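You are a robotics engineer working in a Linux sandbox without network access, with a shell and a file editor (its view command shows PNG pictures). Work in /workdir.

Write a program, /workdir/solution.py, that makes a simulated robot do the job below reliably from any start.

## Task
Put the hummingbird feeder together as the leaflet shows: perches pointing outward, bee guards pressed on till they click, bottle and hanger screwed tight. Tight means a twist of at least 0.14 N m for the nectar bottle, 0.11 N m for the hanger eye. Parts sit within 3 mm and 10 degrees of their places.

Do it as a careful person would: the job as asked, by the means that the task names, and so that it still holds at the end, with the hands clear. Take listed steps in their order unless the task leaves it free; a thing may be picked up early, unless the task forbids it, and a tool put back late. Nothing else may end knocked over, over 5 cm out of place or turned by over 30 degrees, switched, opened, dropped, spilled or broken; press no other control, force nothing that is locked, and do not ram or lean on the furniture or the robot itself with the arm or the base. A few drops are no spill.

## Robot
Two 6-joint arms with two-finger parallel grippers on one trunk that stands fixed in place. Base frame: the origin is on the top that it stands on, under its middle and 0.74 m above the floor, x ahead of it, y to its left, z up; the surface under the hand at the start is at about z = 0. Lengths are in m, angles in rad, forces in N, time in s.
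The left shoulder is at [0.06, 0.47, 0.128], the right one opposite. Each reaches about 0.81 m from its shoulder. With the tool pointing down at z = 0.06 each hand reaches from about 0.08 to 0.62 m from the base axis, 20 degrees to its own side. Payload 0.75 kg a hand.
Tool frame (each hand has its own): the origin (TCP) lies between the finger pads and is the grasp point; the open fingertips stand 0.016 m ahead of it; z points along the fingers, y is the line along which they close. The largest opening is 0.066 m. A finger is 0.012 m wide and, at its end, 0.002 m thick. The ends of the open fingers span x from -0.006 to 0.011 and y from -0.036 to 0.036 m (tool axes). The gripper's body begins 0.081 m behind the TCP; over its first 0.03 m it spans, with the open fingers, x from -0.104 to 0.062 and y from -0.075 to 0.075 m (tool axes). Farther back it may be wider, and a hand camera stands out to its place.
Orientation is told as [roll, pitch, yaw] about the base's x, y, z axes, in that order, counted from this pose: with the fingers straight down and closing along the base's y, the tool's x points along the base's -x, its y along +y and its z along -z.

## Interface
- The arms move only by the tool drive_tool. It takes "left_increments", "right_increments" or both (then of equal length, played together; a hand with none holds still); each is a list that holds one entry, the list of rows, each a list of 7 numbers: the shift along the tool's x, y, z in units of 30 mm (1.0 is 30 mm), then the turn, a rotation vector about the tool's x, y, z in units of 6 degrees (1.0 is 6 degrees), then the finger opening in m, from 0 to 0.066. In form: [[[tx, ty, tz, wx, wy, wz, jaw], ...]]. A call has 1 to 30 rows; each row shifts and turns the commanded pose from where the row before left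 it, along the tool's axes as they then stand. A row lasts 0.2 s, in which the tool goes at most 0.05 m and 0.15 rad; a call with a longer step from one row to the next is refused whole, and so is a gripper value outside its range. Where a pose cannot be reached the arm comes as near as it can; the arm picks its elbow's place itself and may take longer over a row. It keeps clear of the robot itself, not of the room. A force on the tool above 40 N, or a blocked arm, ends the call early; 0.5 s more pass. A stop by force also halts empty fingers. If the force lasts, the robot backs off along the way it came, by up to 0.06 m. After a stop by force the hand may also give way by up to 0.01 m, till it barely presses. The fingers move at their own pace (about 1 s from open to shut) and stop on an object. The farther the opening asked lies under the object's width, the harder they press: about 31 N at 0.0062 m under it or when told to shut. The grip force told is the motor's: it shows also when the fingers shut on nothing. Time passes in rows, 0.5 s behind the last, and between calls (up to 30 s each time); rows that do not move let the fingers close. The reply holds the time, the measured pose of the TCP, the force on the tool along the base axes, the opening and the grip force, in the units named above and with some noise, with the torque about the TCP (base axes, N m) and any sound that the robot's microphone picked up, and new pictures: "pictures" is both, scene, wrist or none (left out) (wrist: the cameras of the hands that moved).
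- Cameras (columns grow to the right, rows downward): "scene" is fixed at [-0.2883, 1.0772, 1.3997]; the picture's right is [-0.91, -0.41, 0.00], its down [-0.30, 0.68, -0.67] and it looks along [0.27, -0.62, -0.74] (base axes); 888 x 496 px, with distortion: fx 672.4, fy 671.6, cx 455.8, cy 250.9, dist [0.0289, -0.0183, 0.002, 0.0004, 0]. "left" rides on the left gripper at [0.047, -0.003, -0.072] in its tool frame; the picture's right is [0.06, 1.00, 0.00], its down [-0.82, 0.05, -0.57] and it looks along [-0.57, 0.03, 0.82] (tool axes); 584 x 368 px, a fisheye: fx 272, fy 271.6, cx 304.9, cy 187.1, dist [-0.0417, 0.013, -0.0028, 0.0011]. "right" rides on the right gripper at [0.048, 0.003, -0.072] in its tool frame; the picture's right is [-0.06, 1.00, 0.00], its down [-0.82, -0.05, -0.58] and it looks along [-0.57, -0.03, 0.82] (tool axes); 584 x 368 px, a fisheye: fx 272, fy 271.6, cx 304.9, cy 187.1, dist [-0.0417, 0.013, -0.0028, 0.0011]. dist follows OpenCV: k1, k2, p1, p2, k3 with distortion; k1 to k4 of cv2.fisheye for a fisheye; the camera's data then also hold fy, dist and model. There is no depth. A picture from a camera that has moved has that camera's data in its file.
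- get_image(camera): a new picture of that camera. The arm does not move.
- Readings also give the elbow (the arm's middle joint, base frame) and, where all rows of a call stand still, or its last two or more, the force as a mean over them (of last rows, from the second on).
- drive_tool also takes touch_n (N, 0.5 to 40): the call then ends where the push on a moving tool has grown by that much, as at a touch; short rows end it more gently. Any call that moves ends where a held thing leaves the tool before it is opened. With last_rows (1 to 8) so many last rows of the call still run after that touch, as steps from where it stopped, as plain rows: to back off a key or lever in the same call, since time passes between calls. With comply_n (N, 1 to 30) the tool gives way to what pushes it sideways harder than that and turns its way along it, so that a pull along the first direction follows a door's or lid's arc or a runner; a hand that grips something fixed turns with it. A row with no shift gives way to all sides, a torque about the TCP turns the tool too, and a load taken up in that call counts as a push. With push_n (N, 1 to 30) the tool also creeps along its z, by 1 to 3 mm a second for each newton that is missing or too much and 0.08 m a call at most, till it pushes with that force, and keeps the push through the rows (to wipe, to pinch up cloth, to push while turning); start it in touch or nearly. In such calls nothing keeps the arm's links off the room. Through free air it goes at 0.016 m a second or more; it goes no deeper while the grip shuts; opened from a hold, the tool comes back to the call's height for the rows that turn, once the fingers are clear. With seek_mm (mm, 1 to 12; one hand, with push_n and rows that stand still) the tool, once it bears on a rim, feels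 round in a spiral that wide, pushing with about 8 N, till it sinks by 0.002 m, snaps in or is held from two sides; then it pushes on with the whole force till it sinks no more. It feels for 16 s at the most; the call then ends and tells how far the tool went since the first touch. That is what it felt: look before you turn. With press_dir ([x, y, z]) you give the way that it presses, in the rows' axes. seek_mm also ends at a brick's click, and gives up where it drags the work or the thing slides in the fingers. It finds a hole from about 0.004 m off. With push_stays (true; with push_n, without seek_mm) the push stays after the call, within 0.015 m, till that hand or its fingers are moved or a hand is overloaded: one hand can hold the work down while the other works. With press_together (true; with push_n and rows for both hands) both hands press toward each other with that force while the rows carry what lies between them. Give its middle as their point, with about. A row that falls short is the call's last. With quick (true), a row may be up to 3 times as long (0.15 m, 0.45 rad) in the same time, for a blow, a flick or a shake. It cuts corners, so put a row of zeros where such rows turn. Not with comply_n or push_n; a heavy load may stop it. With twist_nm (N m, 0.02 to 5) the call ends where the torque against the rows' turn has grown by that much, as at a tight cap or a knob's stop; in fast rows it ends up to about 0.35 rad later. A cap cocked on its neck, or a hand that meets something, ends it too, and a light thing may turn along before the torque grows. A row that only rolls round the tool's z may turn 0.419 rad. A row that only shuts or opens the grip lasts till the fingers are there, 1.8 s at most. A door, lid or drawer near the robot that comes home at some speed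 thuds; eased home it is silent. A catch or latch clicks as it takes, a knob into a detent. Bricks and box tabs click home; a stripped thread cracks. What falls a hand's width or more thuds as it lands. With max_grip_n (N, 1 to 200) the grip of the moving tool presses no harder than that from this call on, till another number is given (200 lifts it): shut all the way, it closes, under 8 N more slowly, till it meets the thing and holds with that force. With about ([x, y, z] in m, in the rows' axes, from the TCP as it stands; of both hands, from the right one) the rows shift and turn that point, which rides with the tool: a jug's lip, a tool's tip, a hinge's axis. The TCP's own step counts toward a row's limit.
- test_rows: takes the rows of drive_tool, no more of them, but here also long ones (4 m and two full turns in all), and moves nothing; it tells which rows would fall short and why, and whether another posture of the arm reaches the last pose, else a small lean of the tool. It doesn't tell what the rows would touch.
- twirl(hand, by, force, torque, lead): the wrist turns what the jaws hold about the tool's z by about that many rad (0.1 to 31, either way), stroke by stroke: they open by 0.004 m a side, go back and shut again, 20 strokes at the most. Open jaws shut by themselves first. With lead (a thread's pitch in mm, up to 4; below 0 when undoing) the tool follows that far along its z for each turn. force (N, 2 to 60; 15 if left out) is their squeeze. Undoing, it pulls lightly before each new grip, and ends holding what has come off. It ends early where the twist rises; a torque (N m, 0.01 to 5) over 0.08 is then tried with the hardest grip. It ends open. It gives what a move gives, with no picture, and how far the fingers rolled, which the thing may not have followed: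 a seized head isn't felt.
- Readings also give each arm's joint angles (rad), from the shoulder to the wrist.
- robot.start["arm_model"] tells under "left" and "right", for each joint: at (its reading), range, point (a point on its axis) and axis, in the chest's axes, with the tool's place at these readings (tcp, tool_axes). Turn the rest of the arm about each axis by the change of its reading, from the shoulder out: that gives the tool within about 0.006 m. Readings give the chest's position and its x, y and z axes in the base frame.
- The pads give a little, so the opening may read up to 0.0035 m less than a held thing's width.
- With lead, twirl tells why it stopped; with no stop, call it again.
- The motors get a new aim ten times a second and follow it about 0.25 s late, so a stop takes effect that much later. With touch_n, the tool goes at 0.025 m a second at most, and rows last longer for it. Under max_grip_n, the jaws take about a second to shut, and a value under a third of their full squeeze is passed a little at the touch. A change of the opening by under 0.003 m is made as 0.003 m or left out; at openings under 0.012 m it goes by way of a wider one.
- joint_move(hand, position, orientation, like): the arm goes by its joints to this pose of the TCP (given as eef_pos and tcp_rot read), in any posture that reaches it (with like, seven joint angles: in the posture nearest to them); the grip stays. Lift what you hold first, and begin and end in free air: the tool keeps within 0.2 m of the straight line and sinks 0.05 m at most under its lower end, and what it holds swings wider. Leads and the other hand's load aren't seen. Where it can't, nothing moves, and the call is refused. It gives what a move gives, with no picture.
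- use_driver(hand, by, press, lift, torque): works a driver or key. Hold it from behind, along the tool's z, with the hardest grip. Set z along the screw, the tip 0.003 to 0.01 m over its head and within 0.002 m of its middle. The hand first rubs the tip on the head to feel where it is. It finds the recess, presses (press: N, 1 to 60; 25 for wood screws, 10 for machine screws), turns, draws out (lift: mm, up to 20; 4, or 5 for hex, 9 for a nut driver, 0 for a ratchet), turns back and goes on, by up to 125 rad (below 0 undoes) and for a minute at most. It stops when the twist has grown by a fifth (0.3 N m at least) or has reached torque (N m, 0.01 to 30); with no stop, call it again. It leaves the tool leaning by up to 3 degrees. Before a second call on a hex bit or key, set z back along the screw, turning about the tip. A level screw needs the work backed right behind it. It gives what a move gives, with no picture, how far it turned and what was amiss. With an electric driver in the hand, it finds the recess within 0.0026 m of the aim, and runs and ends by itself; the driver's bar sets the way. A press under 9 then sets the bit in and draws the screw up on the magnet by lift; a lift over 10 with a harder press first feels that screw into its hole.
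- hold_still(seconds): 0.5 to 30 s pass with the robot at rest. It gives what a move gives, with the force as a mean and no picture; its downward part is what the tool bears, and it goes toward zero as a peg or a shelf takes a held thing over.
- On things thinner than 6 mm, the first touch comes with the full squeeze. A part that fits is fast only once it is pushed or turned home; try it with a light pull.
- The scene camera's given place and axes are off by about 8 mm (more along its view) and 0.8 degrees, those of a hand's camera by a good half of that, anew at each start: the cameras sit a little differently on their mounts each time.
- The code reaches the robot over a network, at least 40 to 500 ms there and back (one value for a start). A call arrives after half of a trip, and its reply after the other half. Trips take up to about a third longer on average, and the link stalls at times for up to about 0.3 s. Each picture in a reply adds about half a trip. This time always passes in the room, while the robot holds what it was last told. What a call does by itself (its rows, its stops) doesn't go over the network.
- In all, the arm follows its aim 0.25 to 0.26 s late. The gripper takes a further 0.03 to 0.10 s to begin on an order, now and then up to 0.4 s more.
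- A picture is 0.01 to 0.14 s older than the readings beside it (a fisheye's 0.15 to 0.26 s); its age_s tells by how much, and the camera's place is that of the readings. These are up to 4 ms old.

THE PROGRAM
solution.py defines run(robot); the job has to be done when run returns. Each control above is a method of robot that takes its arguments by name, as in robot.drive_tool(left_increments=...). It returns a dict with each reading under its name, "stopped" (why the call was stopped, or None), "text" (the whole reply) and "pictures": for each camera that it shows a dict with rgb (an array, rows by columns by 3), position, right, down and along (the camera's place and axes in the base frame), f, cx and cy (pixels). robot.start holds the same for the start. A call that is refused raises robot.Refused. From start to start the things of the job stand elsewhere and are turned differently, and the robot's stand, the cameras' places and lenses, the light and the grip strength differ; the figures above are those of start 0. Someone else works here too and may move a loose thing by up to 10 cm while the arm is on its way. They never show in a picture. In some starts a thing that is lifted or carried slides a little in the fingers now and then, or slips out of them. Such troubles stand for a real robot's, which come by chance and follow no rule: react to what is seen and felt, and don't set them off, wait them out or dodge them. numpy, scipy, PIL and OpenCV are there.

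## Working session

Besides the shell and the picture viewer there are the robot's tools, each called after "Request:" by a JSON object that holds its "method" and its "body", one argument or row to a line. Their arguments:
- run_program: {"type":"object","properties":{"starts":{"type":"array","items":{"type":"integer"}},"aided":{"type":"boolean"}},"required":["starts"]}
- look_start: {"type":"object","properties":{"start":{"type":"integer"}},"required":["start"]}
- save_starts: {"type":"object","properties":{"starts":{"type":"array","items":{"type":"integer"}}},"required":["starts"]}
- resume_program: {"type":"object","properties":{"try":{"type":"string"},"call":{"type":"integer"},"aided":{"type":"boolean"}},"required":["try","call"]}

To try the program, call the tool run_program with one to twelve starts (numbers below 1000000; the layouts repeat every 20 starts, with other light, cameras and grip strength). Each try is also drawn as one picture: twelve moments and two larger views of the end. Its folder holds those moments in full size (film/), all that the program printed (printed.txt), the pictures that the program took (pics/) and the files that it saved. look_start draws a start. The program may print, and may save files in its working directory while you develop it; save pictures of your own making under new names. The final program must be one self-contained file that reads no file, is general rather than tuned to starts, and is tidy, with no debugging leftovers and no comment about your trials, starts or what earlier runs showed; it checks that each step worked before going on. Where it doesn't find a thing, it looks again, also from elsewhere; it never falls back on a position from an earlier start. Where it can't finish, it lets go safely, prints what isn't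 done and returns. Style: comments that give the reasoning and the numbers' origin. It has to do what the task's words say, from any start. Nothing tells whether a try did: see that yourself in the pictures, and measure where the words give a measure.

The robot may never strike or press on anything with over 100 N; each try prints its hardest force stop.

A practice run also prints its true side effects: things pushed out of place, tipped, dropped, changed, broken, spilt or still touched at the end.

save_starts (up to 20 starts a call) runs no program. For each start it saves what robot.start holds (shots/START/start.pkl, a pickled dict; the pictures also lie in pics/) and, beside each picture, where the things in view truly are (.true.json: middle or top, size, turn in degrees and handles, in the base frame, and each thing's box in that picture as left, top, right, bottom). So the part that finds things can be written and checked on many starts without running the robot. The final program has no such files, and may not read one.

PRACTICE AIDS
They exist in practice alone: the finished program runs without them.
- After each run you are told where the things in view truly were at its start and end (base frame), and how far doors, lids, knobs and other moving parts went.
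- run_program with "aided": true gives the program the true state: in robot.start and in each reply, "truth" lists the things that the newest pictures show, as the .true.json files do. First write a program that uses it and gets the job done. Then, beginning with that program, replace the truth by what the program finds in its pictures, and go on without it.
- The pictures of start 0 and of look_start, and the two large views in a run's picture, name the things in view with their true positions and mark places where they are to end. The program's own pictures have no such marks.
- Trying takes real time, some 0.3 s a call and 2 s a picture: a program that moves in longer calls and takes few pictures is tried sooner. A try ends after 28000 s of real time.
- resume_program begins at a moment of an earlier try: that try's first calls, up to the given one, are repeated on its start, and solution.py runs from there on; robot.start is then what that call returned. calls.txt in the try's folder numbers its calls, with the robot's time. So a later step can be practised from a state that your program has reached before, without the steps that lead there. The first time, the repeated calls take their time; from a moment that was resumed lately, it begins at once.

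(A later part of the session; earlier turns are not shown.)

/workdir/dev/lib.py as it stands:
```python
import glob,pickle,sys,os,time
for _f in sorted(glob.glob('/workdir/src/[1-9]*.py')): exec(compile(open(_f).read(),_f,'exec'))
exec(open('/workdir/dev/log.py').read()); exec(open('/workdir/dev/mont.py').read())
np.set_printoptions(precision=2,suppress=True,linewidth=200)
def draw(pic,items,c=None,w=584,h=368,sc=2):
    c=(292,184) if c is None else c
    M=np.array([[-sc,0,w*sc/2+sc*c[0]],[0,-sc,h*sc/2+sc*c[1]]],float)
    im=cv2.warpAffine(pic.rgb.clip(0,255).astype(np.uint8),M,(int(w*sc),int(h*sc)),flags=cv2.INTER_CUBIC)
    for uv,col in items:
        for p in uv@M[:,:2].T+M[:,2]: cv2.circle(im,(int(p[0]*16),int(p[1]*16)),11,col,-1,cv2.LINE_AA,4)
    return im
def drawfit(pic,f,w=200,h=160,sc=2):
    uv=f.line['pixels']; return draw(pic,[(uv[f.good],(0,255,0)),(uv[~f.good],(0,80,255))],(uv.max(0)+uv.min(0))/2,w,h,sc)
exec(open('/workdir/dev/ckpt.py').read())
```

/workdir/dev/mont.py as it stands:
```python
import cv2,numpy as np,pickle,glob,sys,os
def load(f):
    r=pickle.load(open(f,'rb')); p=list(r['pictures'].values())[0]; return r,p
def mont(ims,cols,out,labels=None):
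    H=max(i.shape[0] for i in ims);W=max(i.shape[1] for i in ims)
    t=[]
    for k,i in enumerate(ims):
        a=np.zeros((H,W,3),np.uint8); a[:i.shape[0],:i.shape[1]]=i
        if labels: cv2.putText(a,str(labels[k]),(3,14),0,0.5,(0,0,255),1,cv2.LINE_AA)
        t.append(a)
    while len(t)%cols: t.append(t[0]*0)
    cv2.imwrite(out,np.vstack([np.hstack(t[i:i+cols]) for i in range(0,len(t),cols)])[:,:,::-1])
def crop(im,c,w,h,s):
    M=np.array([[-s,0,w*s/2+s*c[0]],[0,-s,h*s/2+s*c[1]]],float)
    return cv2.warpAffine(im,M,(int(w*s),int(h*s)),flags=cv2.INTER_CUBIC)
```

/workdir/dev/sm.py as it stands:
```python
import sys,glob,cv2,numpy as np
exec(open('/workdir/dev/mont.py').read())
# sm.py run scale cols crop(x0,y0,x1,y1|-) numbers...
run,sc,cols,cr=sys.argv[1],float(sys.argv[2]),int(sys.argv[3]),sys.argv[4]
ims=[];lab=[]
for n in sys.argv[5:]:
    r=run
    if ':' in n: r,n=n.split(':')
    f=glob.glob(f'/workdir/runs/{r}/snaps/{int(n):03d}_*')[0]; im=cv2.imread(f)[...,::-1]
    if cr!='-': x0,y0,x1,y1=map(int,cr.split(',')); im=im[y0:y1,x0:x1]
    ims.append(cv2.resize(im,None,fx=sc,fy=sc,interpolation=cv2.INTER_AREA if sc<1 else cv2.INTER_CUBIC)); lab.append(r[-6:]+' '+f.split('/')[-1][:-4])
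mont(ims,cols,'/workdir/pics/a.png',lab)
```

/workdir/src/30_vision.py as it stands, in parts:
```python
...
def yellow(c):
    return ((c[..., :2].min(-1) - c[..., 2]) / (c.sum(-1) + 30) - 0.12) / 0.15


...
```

```bash
cd /workdir && awk '/STEP add_eye/{p=1} p' runs/026_start43/log.txt | awk '/roll/{q=1} q' | cut -c1-130 | sed 's/^ *//' | head -130
```

```text
roll -2.14 z 212.2 tq 0.11 fz 8 w 19.5 (191 -3 214 -162) (191 -3 23 -68)
roll -1.51 z 212.2 tq 0.10 fz 10 w 19.5 (190 -5 214 162) (190 -4 23 -68)
roll -0.88 z 212.2 tq 0.12 fz 5 w 19.5 (190 -6 213 126) (190 -6 23 -69)
roll -0.25 z 212.2 tq 0.12 fz 1 w 19.2 (189 -7 213 90) (189 -7 23 -69)
roll 0.38 z 211.6 tq 0.10 fz 7 w 19.2 (189 -7 213 54) (189 -7 23 -69)
roll 1.01 z 212.5 tq 0.13 fz 6 w 19.2 (189 -7 213 18) (189 -6 23 -69)
roll 1.64 z 212.5 tq 0.10 fz 2 w 19.2 (189 -6 213 -18) (189 -6 23 -69)
roll 2.27 z 212.2 tq 0.09 fz 1 w 19.2 (189 -6 213 -54) (189 -6 23 -69)
roll 2.80 z 211.5 tq 0.10 fz 2 w 19.2 (189 -5 213 -84) (189 -5 23 -70)
SAVED s678_add_eye 1577.9
STEP tighten_eye 1577.9
see hanger eye share 0.78 0.59 n 80 tries 7 z 191.5 tilt [-4. -4.] d [-0.1 -0.7 -1.3] 147
regrip 0.0058 33.1 [ 1.082 -0.806 32.397]
roll 0.27 z 223.0 tq 0.09 fz 8 w 5.8 (188 -6 213 -121) (188 -6 23 -70)
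roll 0.90 z 223.8 tq 0.09 fz 14 w 5.8 (188 -6 213 -157) (188 -6 23 -70)
roll 1.53 z 222.8 tq 0.10 fz 14 w 5.8 (188 -6 213 167) (188 -6 23 -70)
roll 2.16 z 223.8 tq 0.13 fz 12 w 5.8 (188 -6 212 131) (188 -6 23 -70)
roll 2.79 z 223.2 tq 0.12 fz 12 w 5.8 (188 -6 212 95) (188 -6 23 -71)
reached 0.00
see hanger eye share 0.77 0.57 n 79 tries 8 z 190.3 tilt [4. 4.] d [ 1.5 -0.1 -0.5] 148
regrip 0.0058 32.9 [ 1.277 -0.182 33.534]
roll 0.29 z 223.2 tq 0.07 fz 4 w 5.8 (188 -7 212 58) (188 -7 23 -71)
roll 0.92 z 222.9 tq 0.09 fz 8 w 5.8 (188 -7 212 22) (188 -7 23 -71)
roll 1.55 z 222.6 tq 0.12 fz 9 w 5.8 (188 -7 212 -14) (188 -7 23 -71)
roll 2.18 z 223.0 tq 0.11 fz 14 w 5.8 (188 -7 212 -50) (188 -7 23 -71)
roll 2.80 z 222.6 tq 0.11 fz 14 w 5.8 (188 -7 212 -86) (188 -7 23 -71)
reached 0.00
see hanger eye share 0.77 0.74 n 90 tries 8 z 190.8 tilt [-0.  6.] d [ 2.7  2.  -3. ] 149
regrip 0.0058 33.6 [ 2.542 -0.87  32.992]
roll 0.28 z 222.8 tq 0.12 fz 15 w 5.4 (189 -5 212 -121) (189 -4 23 -72)
roll 0.91 z 222.8 tq 0.10 fz 11 w 5.4 (189 -6 212 -157) (189 -6 23 -73)
roll 1.54 z 222.5 tq 0.10 fz 12 w 5.4 (189 -6 212 166) (189 -6 23 -73)
roll 2.17 z 222.5 tq 0.15 fz 14 w 5.4 (189 -5 211 130) (189 -6 23 -73)
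roll 2.80 z 222.9 tq 0.13 fz 10 w 5.4 (189 -5 211 94) (189 -6 23 -73)
reached 0.00
see hanger eye share 0.79 0.66 n 81 tries 1 z 189.2 tilt [4. 6.] d [ 0.5 -0.3 -0.7] 150
regrip 0.0058 33.0 [ 0.951 -1.034 33.701]
roll 0.30 z 221.9 tq 0.12 fz 11 w 5.8 (188 -5 211 58) (188 -5 23 -73)
roll 0.93 z 221.8 tq 0.11 fz 9 w 5.8 (188 -6 211 22) (188 -5 23 -73)
roll 1.56 z 221.8 tq 0.08 fz 12 w 5.8 (188 -6 211 -14) (188 -6 23 -73)
roll 2.19 z 222.6 tq 0.11 fz 5 w 5.8 (188 -6 211 -50) (188 -6 23 -73)
roll 2.80 z 222.0 tq 0.08 fz 6 w 5.8 (188 -6 211 -85) (188 -6 23 -73)
reached 0.00
see hanger eye share 0.79 0.60 n 81 tries 1 z 189.3 tilt [-2. -5.] d [1.7 0.2 1. ] 151
regrip 0.0058 32.8 [ 0.862 -1.381 32.41 ]
roll 0.29 z 221.5 tq 0.09 fz 5 w 5.8 (186 -6 211 -121) (186 -6 23 -73)
roll 0.92 z 221.5 tq 0.13 fz 8 w 5.8 (186 -6 211 -157) (186 -6 23 -73)
roll 1.55 z 221.1 tq 0.06 fz 13 w 5.8 (186 -6 211 166) (186 -6 23 -73)
roll 2.18 z 221.3 tq 0.13 fz 14 w 5.8 (186 -6 210 130) (186 -6 23 -73)
roll 2.80 z 221.3 tq 0.10 fz 14 w 5.8 (186 -6 210 95) (186 -6 23 -73)
reached 0.00
see hanger eye share 0.78 0.66 n 82 tries 2 z 189.0 tilt [6. 1.] d [ 2.2 -0.8 -0.5] 152
regrip 0.0058 33.1 [ 1.136 -1.27  31.651]
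roll 0.29 z 220.7 tq 0.08 fz 7 w 5.8 (185 -8 210 58) (185 -7 23 -74)
roll 0.92 z 220.7 tq 0.09 fz 5 w 5.8 (185 -8 210 23) (185 -8 23 -74)
roll 1.55 z 220.7 tq 0.11 fz 9 w 5.8 (185 -8 210 -14) (185 -8 23 -74)
roll 2.18 z 220.7 tq 0.12 fz 9 w 5.8 (185 -8 210 -50) (185 -8 23 -74)
roll 2.80 z 220.1 tq 0.13 fz 5 w 5.8 (185 -8 210 -85) (185 -8 23 -74)
reached 0.00
see hanger eye share 0.77 0.62 n 92 tries 8 z 189.1 tilt [-3.  0.] d [ 1.3 -0.7  0.7] 153
regrip 0.0058 32.9 [ 1.233 -0.751 31.994]
roll 0.27 z 221.1 tq 0.09 fz 10 w 5.8 (185 -8 210 -121) (185 -8 23 -73)
roll 0.90 z 221.1 tq 0.08 fz 10 w 5.8 (185 -8 210 -157) (185 -8 23 -73)
roll 1.53 z 221.1 tq 0.13 fz 10 w 5.8 (185 -8 210 167) (185 -8 23 -73)
roll 2.16 z 220.4 tq 0.10 fz 13 w 5.8 (185 -8 209 132) (185 -8 23 -73)
roll 2.79 z 219.9 tq 0.15 fz 7 w 5.8 (185 -8 209 95) (185 -8 23 -73)
reached 0.00
see hanger eye share 0.79 0.58 n 79 tries 8 z 187.7 tilt [4. 3.] d [ 1.4 -0.5 -0.7] 154
regrip 0.0058 33.0 [ 1.693 -0.647 32.448]
roll 0.28 z 219.9 tq 0.08 fz 8 w 5.8 (184 -9 209 59) (184 -8 23 -74)
roll 0.91 z 219.9 tq 0.10 fz 12 w 5.8 (184 -9 209 23) (184 -9 23 -74)
roll 1.54 z 219.3 tq 0.13 fz 10 w 5.8 (184 -9 209 -13) (184 -9 23 -74)
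roll 2.17 z 219.3 tq 0.12 fz 10 w 5.8 (184 -9 209 -49) (184 -9 23 -74)
roll 2.80 z 219.3 tq 0.10 fz 6 w 5.8 (184 -9 209 -85) (184 -9 23 -74)
reached 0.00
see hanger eye share 0.80 0.66 n 82 tries 1 z 187.7 tilt [-5. -1.] d [ 1.3 -1.1  0.8] 155
regrip 0.0058 32.9 [ 0.847 -2.618 31.906]
roll 0.30 z 219.6 tq 0.11 fz 12 w 5.8 (182 -10 209 -122) (182 -9 23 -74)
roll 0.93 z 219.8 tq 0.08 fz 11 w 5.8 (182 -10 209 -158) (182 -9 23 -74)
roll 1.56 z 219.6 tq 0.10 fz 6 w 5.8 (182 -10 209 166) (182 -10 23 -74)
roll 2.19 z 219.7 tq 0.16 fz 13 w 5.8 (182 -10 208 130) (182 -10 23 -74)
roll 2.80 z 219.0 tq 0.09 fz 10 w 5.8 (182 -10 208 95) (182 -10 23 -74)
reached 0.00
see hanger eye share 0.70 0.45 n 73 tries 8 z 187.5 tilt [4. 1.] d [ 3.3 -0.5 -0. ] 156
regrip 0.0058 32.4 [ 1.369 -0.655 31.563]
roll 0.27 z 219.4 tq 0.06 fz 13 w 5.8 (182 -11 208 59) (182 -10 23 -74)
roll 0.90 z 218.1 tq 0.11 fz 8 w 5.8 (182 -11 208 23) (182 -10 23 -74)
roll 1.53 z 219.1 tq 0.10 fz 15 w 5.8 (182 -10 208 -12) (182 -10 23 -74)
roll 2.16 z 218.5 tq 0.11 fz 12 w 5.8 (182 -10 208 -49) (182 -10 23 -74)
roll 2.79 z 218.6 tq 0.07 fz 15 w 5.8 (182 -11 208 -84) (182 -10 23 -74)
reached 0.00
see hanger eye share 0.80 0.61 n 82 tries 6 z 186.2 tilt [-4. -4.] d [ 0.9 -1.2 -0.8] 157
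regrip 0.0058 32.7 [ 1.171 -1.061 32.583]
roll 0.29 z 218.8 tq 0.18 fz 11 w 5.8 (181 -12 208 -120) (181 -12 23 -74)
roll 0.92 z 218.8 tq 0.33 fz 4 w 5.8 (180 -14 208 -155) (180 -14 23 -95)
roll 0.99 z 218.5 tq 0.33 fz 9 w 5.8 (179 -14 208 -159) (180 -14 23 -95)
roll 1.06 z 218.9 tq 0.38 fz 9 w 5.8 (179 -14 208 -162) (179 -14 23 -96)
reached 0.25
see hanger eye share 0.75 0.77 n 72 tries 5 z 186.0 tilt [-3. -6.] d [ 1.2  0.6 -0.3] 158
tight at [ 0.52   0.149 25.456]
SAVED s865_tighten_eye 1957.7
STEP inspect 1957.7
review right True [180.407 -16.118   1.284] 159
review left True [180.339 -15.246  -0.709] 160
SAVED s871_inspect 1975.3
```

```bash
cd /workdir && python3 dev/sm.py 026_start43 0.5 3 - 147 152 157 158 159 160 && echo ok
```

```text
ok
```

View /workdir/pics/a.png

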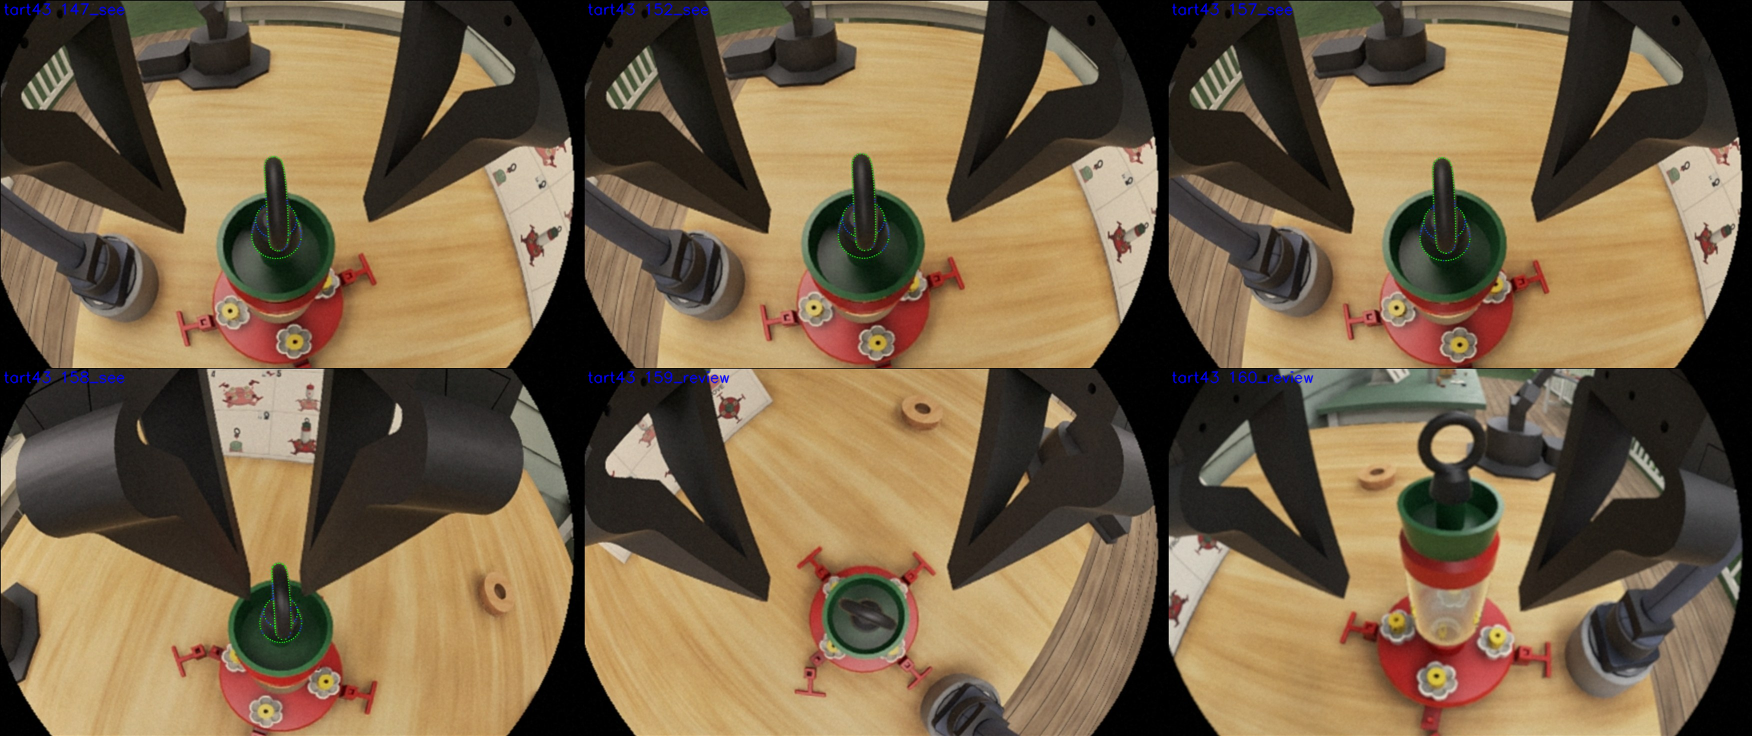

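```bash
cd /workdir && grep -n -B12 -A14 "TROUBLE the bee guard is not on" runs/026_start47/log.txt | cut -c1-170; grep -n -B8 -A8 "TROUBLE the bee guard is not on" runs/026_start40/log.txt | cut -c1-170; grep -h "seated bee" runs/02[16]*/log.txt | awk '{print $5}' | sort -n | tr '\n' ' '
```

```text
292-  held stays 0.93 TRUE d [-6. -1.  1.] tilt 1/1
293-  see basin share 0.97 0.84 n 114 tries 1 z 0.3 tilt [-13.   8.] d [-0.1 -0.4 -0.3] 92
294-  line up [ 0.188  0.535 12.98 ]
295-  down [0.191 1.06  1.018] [0.6, 1.4, 3.2]
296-  down [ 0.337  1.212 -0.04 ] [0.8, 2.8, 3.1]
297-  press 6 [0.116 0.552 0.101] [-1.4, -3.3, 9.6]
298-  press 11 [-0.214  0.667  0.151] [-0.3, -2.6, 13.4]
299-  press 16 [-0.409  0.099 -1.418] [1.6, 2.3, 15.8]
300-   text: 1060.5 heard: snap
301-  press 21 [-0.31   0.338 -2.382] [-0.1, 1.1, 18.5]
302-  see basin share 0.87 0.87 n 128 tries 1 z 0.8 tilt [-15.  13.] d [-0.4 -0.1  0.5] 93
303-  seated bee guard share 0.11 0.79 n 3 [ 0.351 -0.211 -1.184] [-3.  -0.7  2.2] 94
304:TROUBLE the bee guard is not on its seat 1067.7
305-SAVED t419 1067.7
306-  seated bee guard share 0.24 0.83 n 5 [-0.139  0.067 -0.707] [-0.1  0.3  0.8] 95
307-review right True [206.843  -9.083   0.354] 96
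308-  seated bee guard share 0.05 0.76 n 1 [-0.173  0.115 -0.276] [-0.6  0.3  0.5] 97
309-review left True [206.218  -9.572   0.228] 98
310-  seated bee guard share 0.00 0.36 n 0 [ 0.004 -0.146 -0.065] [-0.4 -0.8  0.1] 99
311-search left [0.18 0.02] 8038 16
312-search left [ 0.23 -0.07] 6791 16
313-search left [0.04 0.08] 6318 16
314-search left [0.32 0.23] 6156 16
315-search right [ 0.06 -0.2 ] 5330 16
316-search left [0.41 0.02] 4989 16
317-search left [0.05 0.26] 4576 16
318-search right [ 0.41 -0.24] 4389 16
140-  down [-0.536  0.387  1.283] [1.1, 0.3, 3.6]
141-  down [-0.953  0.348 -0.1  ] [0.4, 0.9, 2.6]
142-  press 6 [-0.421  0.611 -0.431] [1.6, 2.9, 11.5]
143-  press 11 [-0.34   0.794 -0.428] [0.3, -1.2, 14.0]
144-   text: 696.7 heard: snap
145-  press 16 [-0.366  0.277 -2.295] [0.7, 0.7, 14.9]
146-  see basin share 0.93 0.85 n 176 tries 1 z 0.5 tilt [-3. 10.] d [-1.5 -1.4  0.5] 46
147-  seated bee guard share 0.50 0.78 n 17 [-0.374  0.006  1.271] [ 6.  -1.  -0.9] 47
148:TROUBLE the bee guard is not on its seat 703.3
149-SAVED t283 703.3
150-  seated bee guard share 0.00 0.00 n 0 [0. 0. 0.] [-0.  0. -0.] 48
151-  seated bee guard share 0.00 0.00 n 0 [-0. -0.  0.] [ 0.  0. -0.] 49
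152-  seated bee guard share 0.00 0.00 n 0 [ 0. -0.  0.] [ 0. -0. -0.] 50
153-  seated bee guard share 0.97 1.00 n 29 [-0.088 -0.055  0.504] [ 2.6 -0.2  3.3] 51
154-review right True [205.614 -12.422  -0.137] 52
155-STEP press_guard 710.7
156-  see basin share 0.95 0.84 n 213 tries 1 z 0.7 tilt [-1.  7.] d [0.2 0.7 0.8] 53
0.00 0.00 0.00 0.00 0.05 0.11 0.24 0.50 0.83 0.85 0.85 0.86 0.87 0.87 0.87 0.88 0.88 0.89 0.89 0.89 0.89 0.90 0.90 0.90 0.90 0.90 0.92 0.93 0.93 0.93 0.93 0.93 0.93 0.93 0.93 0.93 0.93 0.93 0.93 0.93 0.93 0.93 0.96 0.96 0.96 0.96 0.96 0.96 0.96 0.96 0.96 0.96 0.96 0.96 0.96 0.97 0.97 0.97 0.97 0.97 0.97 1.00 1.00 1.00 1.00 1.00 1.00 1.00 1.00 1.00 1.00 1.00 1.00 1.00 1.00 
```

```bash
cd /workdir && cat src/30_vision.py
```

```text
# ---------------------------------------------------------------------------
# Vision: a thing's pose is found by fitting the outline of its model to the
# edges in a hand camera's picture.
# ---------------------------------------------------------------------------

WOOD = np.array([197.0, 163.0, 106.0])


# How much a colour is that of a part: about 0 for the wood, 1 for the part.

def red(c):
    return (c[..., 0] - 2 * c[..., 1] + c[..., 2]) / (c.sum(-1) + 30) / 0.28


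def yellow(c):
    return ((c[..., :2].min(-1) - c[..., 2]) / (c.sum(-1) + 30) - 0.12) / 0.15


def white(c):
    return np.minimum((c[..., 2] / (c.sum(-1) + 1) - 0.228) / 0.085, (c[..., 1] - 50) / 60)


def green(c):
    return ((c[..., 1] - c[..., 0]) / (c.sum(-1) + 30) + 0.06) / 0.19


def black(c):
    return (125 - c.max(-1)) / 75 - np.maximum(np.maximum(green(c) - 0.2, red(c)) - 0.3, 0)


def wood(c):
    """The table top, also in shadow."""
    return 1 - np.max([red(c), yellow(c), white(c), green(c), black(c)], 0)


def shade(c):
    """Wood in deep shadow, as in the drying block's hole."""
    return np.minimum((155 - c[..., 1]) / 90, (c[..., 0] - c[..., 2]) / (c.sum(-1) + 30) / 0.2) - np.maximum(
        np.maximum(red(c), yellow(c)) - 0.45, 0) * 3


def any_colour(c):
    return np.ones(c.shape[:-1])


class Picture:
    """A fisheye picture and its lens."""

    def __init__(self, data):
        # Exposure and colour cast differ from camera to camera, so the picture
        # is scaled till the table top, its commonest warm colour, reads WOOD.
        rgb = data["rgb"].astype(np.float32)
        r, g, b = np.moveaxis(rgb[::3, ::3], 2, 0)
        warm = (r > 1.03 * g) & (r < 1.45 * g) & (b < 0.78 * g) & (b > 0.45 * g) & (g > 45)
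        level = np.percentile(rgb[::3, ::3][warm], 60, axis=0) if warm.sum() > 500 else WOOD
        self.rgb = (rgb * WOOD / level).astype(np.float32)
        self.size = np.array(self.rgb.shape[1::-1])
        self.focal = np.array([data["f"], data["fy"]])
        self.centre = np.array([data["cx"], data["cy"]])
        self.dist = np.array(data["dist"])
        self.masks = {}

    def stretch(self, angle):
        return 1 + angle ** 2 * np.polyval(self.dist[3::-1], angle ** 2)

    def project(self, points):
        radius = np.hypot(points[..., 0], points[..., 1]) + 1e-12
        angle = np.arctan2(radius, points[..., 2])
        scale = angle * self.stretch(angle) / radius
        return points[..., :2] * scale[..., None] * self.focal + self.centre

    def rays(self, pixels):
        flat = (np.asarray(pixels, float) - self.centre) / self.focal
        angle = radius = norm(flat) + 1e-12
        for _ in range(5):
            angle = radius / self.stretch(angle)
        return np.concatenate([flat * (np.sin(angle) / radius)[..., None],
                               np.cos(angle)[..., None]], -1)

    def inside(self, pixels, margin=4):
        """Within the frame and the lens's image circle (about 283 px)."""
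        return (((pixels > margin) & (pixels < self.size - 1 - margin)).all(-1)
                & (norm(pixels - self.centre) < 268 - margin))

    def pick(self, layer, pixels):
        """The values of a picture-sized array at the nearest pixels."""
        column, row = np.moveaxis(np.clip(np.round(pixels), 0, self.size - 1).astype(int), -1, 0)
        return layer[row, column]

    def mask(self, colour):
        if colour not in self.masks:
            self.masks[colour] = colour(cv2.GaussianBlur(self.rgb, (0, 0), 0.7)) > 0.5
        return self.masks[colour]

    def sample(self, pixels):
        pixels = pixels.astype(np.float32)
        return cv2.remap(self.rgb, pixels[..., 0], pixels[..., 1], cv2.INTER_CUBIC,
                         borderMode=cv2.BORDER_REPLICATE)

    def edges(self, pixels, normals, reach):
        """The four strongest colour edges along each normal within reach:
        their offsets, strengths, and the colours just inside and outside."""
        steps = np.arange(-reach - 3, reach + 3.01, 0.5)
        line = pixels[:, None] + normals[:, None] * steps[:, None]
        along = (normals[:, ::-1] * [1, -1])[:, None]
        colour = sum(self.sample(line + k * along) for k in (-1, 0, 1)) / 3
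        # Green counts most: it is the sharpest and least noisy channel.
        slope = norm(gaussian_filter1d(colour, 1.3, axis=1, order=1) * [1.4, 2.0, 1.2])
        core = slope[:, 6:-6]
        peaks = np.where((core > slope[:, 5:-7]) & (core >= slope[:, 7:-5]) & (core > 2.5), core, 0)
        i, j = np.arange(len(pixels))[:, None], np.argsort(-peaks, 1)[:, :4]
        strength, j = peaks[i, j], j + 6
        a, b, c = slope[i, j - 1], slope[i, j], slope[i, j + 1]
        offset = steps[j] + 0.25 * (a - c) / np.minimum(a - 2 * b + c, -1e-6)
        return offset, strength, colour[i, j - 4], colour[i, j + 4]


def skin(rings, colour=None):
    """A solid from rings of points (rings x points x 3): its vertices, its
    four-cornered faces, and its edges with the faces on their two sides."""
    count, n = rings.shape[:2]
    i, j = (a.ravel() for a in np.meshgrid(np.arange(count - 1), np.arange(n), indexing="ij"))
    faces = np.stack([i * n + j, i * n + (j + 1) % n, (i + 1) * n + (j + 1) % n, (i + 1) * n + j], 1)
    lengthwise = np.stack([faces[:, 0], faces[:, 3], i * n + j, i * n + (j - 1) % n], 1)
    around = np.stack([faces[:, 0], faces[:, 1], i * n + j, (i - 1) * n + j], 1)[i > 0]
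    return rings.reshape(-1, 3), faces, np.vstack([lengthwise, around]), colour


def lathe(profile, n, colour=None, T=np.eye(4), scale=(1, 1)):
    """A solid of revolution from (radius, height) pairs in mm, which run
    outward, upward and inward. With n = 4 the radius is a box's half width."""
    radius, height = np.array(profile, float).T[..., None] * MM
    angle = (np.arange(n) + 0.5) * 2 * np.pi / n
    radius = radius * (np.sqrt(2) if n == 4 else 1 + (np.pi / n) ** 2 / 3)
    rings = np.stack([radius * np.cos(angle) * scale[0], radius * np.sin(angle) * scale[1],
                      height * np.ones(n)], -1)
    return skin(apply(T, rings), colour)


class Mesh:
    def __init__(self, solids):
        self.colours = [solid[3] for solid in solids]
        first_vertex = np.cumsum([0] + [len(solid[0]) for solid in solids])
        first_face = np.cumsum([0] + [len(solid[1]) for solid in solids])
        self.vertices = np.vstack([solid[0] for solid in solids])
        self.faces = np.vstack([solid[1] + v for solid, v in zip(solids, first_vertex)])
        self.edges = np.vstack([solid[2] + [v, v, f, f]
                                for solid, v, f in zip(solids, first_vertex, first_face)])
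        self.solid_of = np.repeat(np.arange(len(solids)), np.diff(first_face))
        # A solid without a colour hides what is behind it, but shows no edges.
        self.coloured = np.array([colour is not None for colour in self.colours])[self.solid_of]
        corners = self.vertices[self.faces]
        normals = np.cross(corners[:, 2] - corners[:, 0], corners[:, 3] - corners[:, 1])
        self.normals = normals / (norm(normals)[:, None] + 1e-18)
        self.middles = corners.mean(1)
        a, b = self.edges[:, 2], self.edges[:, 3]
        self.crease = (self.normals[a] * self.normals[b]).sum(1) < 0.6
        self.convex = ((self.middles[b] - self.middles[a]) * (self.normals[b] - self.normals[a])).sum(1) > 0

    def scatter(self, count):
        """Points spread evenly over the surface, and the solid of each."""
        a, b, c, d = self.vertices[self.faces].transpose(1, 0, 2)
        area = norm(np.cross(c - a, d - b))
        dice = np.random.default_rng(0)
        k = dice.choice(len(area), count, p=area / area.sum())
        u, v = dice.random((2, count, 1))
        return (1 - v) * ((1 - u) * a[k] + u * b[k]) + v * ((1 - u) * d[k] + u * c[k]), self.solid_of[k]

    def depth(self, T, rays, among=True):
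        """Distance along each ray to the mesh at T (camera frame), or to some
        of its faces; inf for a miss."""
        vertices, normals = apply(T, self.vertices), self.normals @ T[:3, :3].T
        plane = (normals * apply(T, self.middles)).sum(1)
        facing = np.nonzero(among & (plane < 0) & (vertices[self.faces][..., 2].min(1) > 0.002))[0]
        flat = (vertices[:, :2] / np.maximum(vertices[:, 2:], 1e-4))[self.faces[facing]]
        low, high, aim = flat.min(1), flat.max(1), rays[:, :2] / rays[:, 2:]
        i, j = np.nonzero((aim[:, :1] >= low[:, 0]) & (aim[:, :1] <= high[:, 0])
                          & (aim[:, 1:] >= low[:, 1]) & (aim[:, 1:] <= high[:, 1]))
        a = flat[j] - aim[i, None]
        b = np.roll(a, -1, 1)
        hit = (a[..., 0] * b[..., 1] - a[..., 1] * b[..., 0] <= 1e-12).all(1)
        i, face = i[hit], facing[j[hit]]
        depth = np.full(len(rays), np.inf)
        np.minimum.at(depth, i, plane[face] / (normals[face] * rays[i]).sum(1))
        return depth

    def outline(self, picture, T, covers=(), spacing=2.5):
        """Points on the visible contours and creases of the mesh at T. covers
        lists (mesh, pose) of what may stand in front, all in the camera frame."""
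        front = ((inv(T)[:3, 3] - self.middles) * self.normals).sum(1) > 0
        one, other = front[self.edges[:, 2]], front[self.edges[:, 3]]
        edge = np.nonzero(((one != other) & self.convex) | (one & other & self.crease))[0]
        A, B = (apply(T, self.vertices[self.edges[edge, k]]) for k in (0, 1))
        length = norm(picture.project(A) - picture.project(B)) * (np.minimum(A[:, 2], B[:, 2]) > 0.01)
        total = np.cumsum(length)
        at = np.arange(spacing / 2, length.sum() - 1e-6, spacing)
        k = np.searchsorted(total, at)
        share = (1 - (total[k] - at) / length[k])[:, None]
        edge, points = edge[k], A[k] + share * (B[k] - A[k])
        face = np.where(one[edge], self.edges[edge, 2], self.edges[edge, 3])
        pixels = picture.project(points)
        tangent = picture.project(points + 0.01 * (B[k] - A[k])) - pixels
        normals = tangent[:, ::-1] * [1, -1] / norm(tangent)[:, None]
        inward = picture.project(points + 0.05 * (apply(T, self.middles[face]) - points)) - pixels
        normals *= np.where((inward * normals).sum(1) > 0, -1, 1)[:, None]
        distance = norm(points)
        seen = picture.inside(pixels) & (self.depth(T, points / distance[:, None]) > distance - 1.2 * MM)
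        seen &= self.coloured[face]
        for mesh, pose in covers:
            for side in (-3, 3):
                seen[seen] = (mesh.depth(pose, picture.rays((pixels + side * normals)[seen]))
                              > distance[seen] - 0.5 * MM)
        contour = one[edge] != other[edge]
        beside = picture.rays(pixels + normals)
        outer = contour & (self.depth(T, beside, self.coloured) >= self.depth(T, beside, ~self.coloured))
        found = dict(points=apply(inv(T), points), pixels=pixels, normals=normals, contour=contour,
                     outer=outer, solid=self.solid_of[face], edge=edge, share=share)
        return {name: values[seen] for name, values in found.items()}

    def matches(self, picture, line, reach):
        """The picture's edges near each outline point; those whose colours
        cannot belong to the thing get strength 0."""
        offset, strength, inner, outer = picture.edges(line["pixels"], line["normals"], reach)
        fits = np.zeros(offset.shape, bool)
        for colour in set(self.colours) - {None}:
            own = np.isin(line["solid"], [k for k, c in enumerate(self.colours) if c is colour])
            a, b = colour(inner[own]), colour(outer[own])
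            fits[own] = np.where(line["outer"][own, None], (a > 0.35) & ((a > b + 0.15) | (colour is any_colour)),
                                 np.maximum(a, b) > 0.35)
        if reach < 5:
            fits &= strength > 0.3 * strength.max(1, keepdims=True)
        return np.where(fits, offset, 1e3), strength * fits


class Fit:
    """A pose in the camera frame, refined on the picture's edges.

    spread gives the standard deviations of the guess as a twist in the frame
    axes, which is told in the thing's own; reaches are the distances in
    pixels over which edges are sought, round by round."""

    def __init__(self, mesh, picture, guess, spread, covers=(), reaches=(6, 4, 2.5, 2), axes=np.eye(4)):
        self.pose, self.count, self.share, self.inner = guess, 0, 0.0, 0.0
        change = np.kron(np.eye(2), axes[:3, :3])
        change[3:, :3] = np.cross(axes[:3, 3], axes[:3, :3].T).T
        prior = change @ np.diag(1 / np.square(spread)) @ change.T
        self.information = np.zeros((6, 6))
        for reach in reaches:
            line = mesh.outline(picture, self.pose, covers)
            if len(line["pixels"]) < 8:
                return
            offset, strength = mesh.matches(picture, line, reach)
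            if reach > 4.5 and line["outer"].sum() > 25:
                # From afar only the outer contour tells by its colours which edge is which.
                strength = strength * line["outer"][:, None]
            every = np.arange(len(offset))
            for _ in range(4):
                points = apply(self.pose, line["points"])
                moved = [((picture.project(points + step) - line["pixels"]) * line["normals"]).sum(1)
                         for step in np.r_[np.zeros((1, 3)), 1e-5 * np.eye(3)]]
                slope = (np.array(moved[1:]) - moved[0]).T / 1e-5 @ self.pose[:3, :3]
                J = np.c_[slope, np.cross(line["points"], slope)]
                miss = moved[0][:, None] - offset
                nearest = np.abs(miss).argmin(1)
                miss = miss[every, nearest]
                weight = (np.minimum(strength[every, nearest] / 15, 1)
                          / (1 + (miss / max(0.5, reach / 3)) ** 2) ** 2)
                self.information = J.T @ (J * weight[:, None])
                pull = J.T @ (weight * miss) + prior @ untwist(inv(guess) @ self.pose)
                self.pose = self.pose @ twist(-np.linalg.solve(self.information + prior, pull))
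        self.line, self.good = line, np.abs(miss) < 0.9
        self.count = int(self.good[line["outer"]].sum())
        # The shares of the outer contour and of the inner lines that lie on edges.
        self.share = self.count / max(line["outer"].sum(), 1)
        self.inner = self.good[~line["outer"]].sum() / max((~line["outer"]).sum(), 1)
```

```bash
cd /workdir && python3 dev/sm.py 026_start47 0.5 3 - 94 95 97 99 026_start40:47 026_start42:1 && echo ok
```

```text
ok
```

View /workdir/pics/a.png

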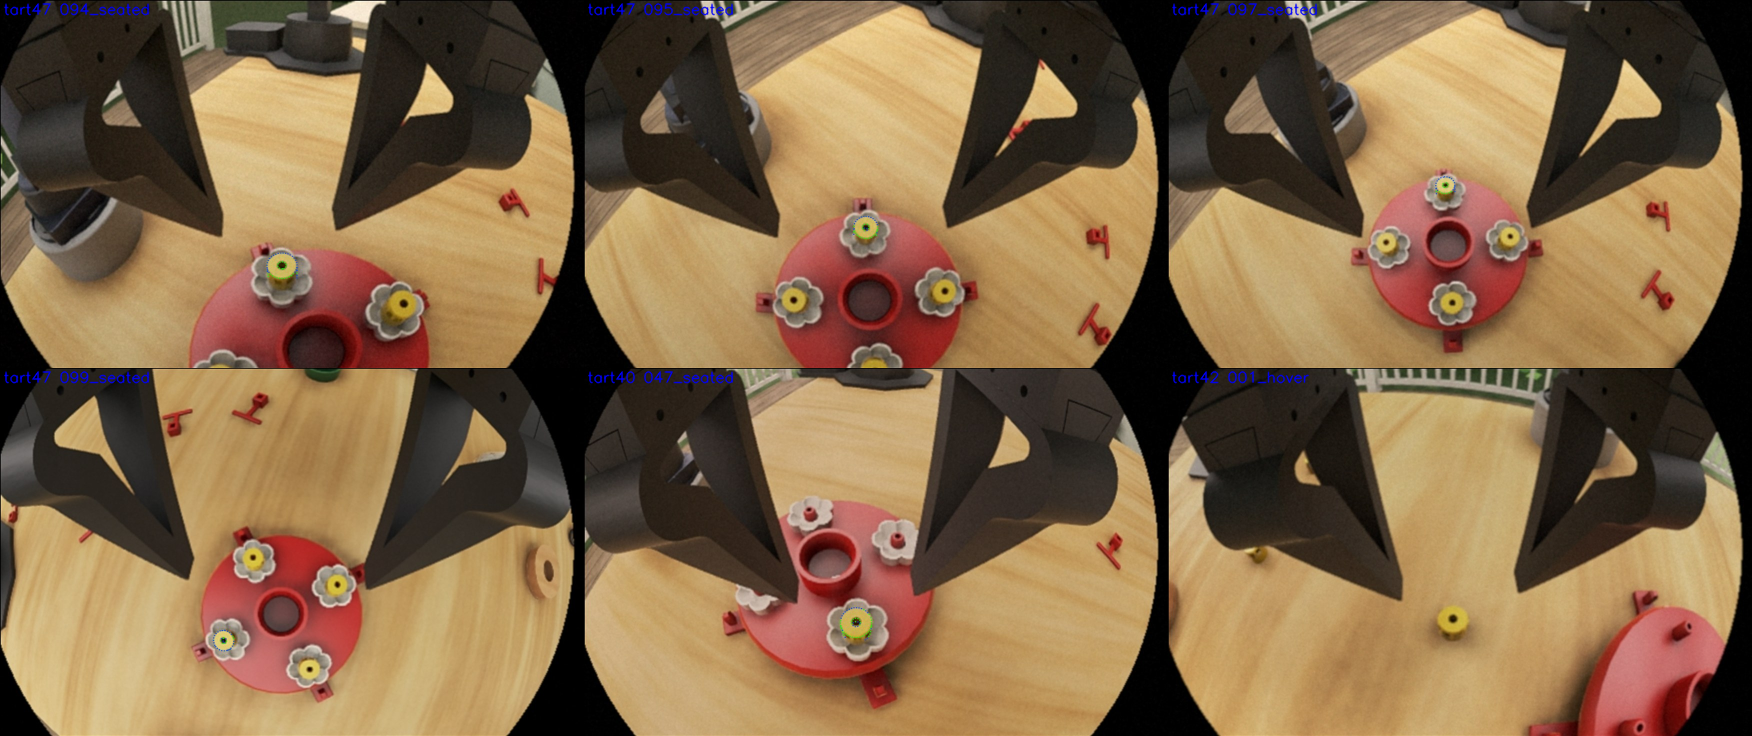

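```bash
cd /workdir && python3 - <<'E'
exec(open('/workdir/dev/lib.py').read())
ims=[]
for run,n in (('47',96),('47',98),('40',52),('42',1)):
    f=glob.glob(f'runs/026_start{run}/snaps/{n:03d}_*')[0]; im=cv2.imread(f)[...,::-1].astype(np.float32); im=cv2.resize(im,(584,368),interpolation=cv2.INTER_AREA)
    c=cv2.GaussianBlur(im,(0,0),.7)
    if n==96:
        for p in ((276,224),(285,222),(203,296),(352,288),(100,230),(450,250),(300,150),(264,232)): print(p,c[p[1],p[0]].round(),yellow(c[p[1],p[0]]).round(2))
    r,g,b=np.moveaxis(c,2,0)
    y2=((g-b)-0.63*(r-b))/17
    ims.append(np.hstack([im,np.dstack([yellow(c).clip(0,1)*255]*3),np.dstack([np.minimum(y2,(r-b)/60).clip(0,1)*255]*3)]))
cv2.imwrite('pics/a.png',np.vstack(ims)[...,::-1].astype(np.uint8))
E
```

```text
(276, 224) [74. 11. 10.] -0.78
(285, 222) [107.  29.  25.] -0.69
(203, 296) [164. 131.  84.] -0.04
(352, 288) [129.  84.  54.] -0.12
(100, 230) [200. 169. 112.] -0.06
(450, 250) [194. 159. 103.] -0.03
(300, 150) [212. 181. 126.] -0.14
(264, 232) [51.  2.  1.] -0.74
```

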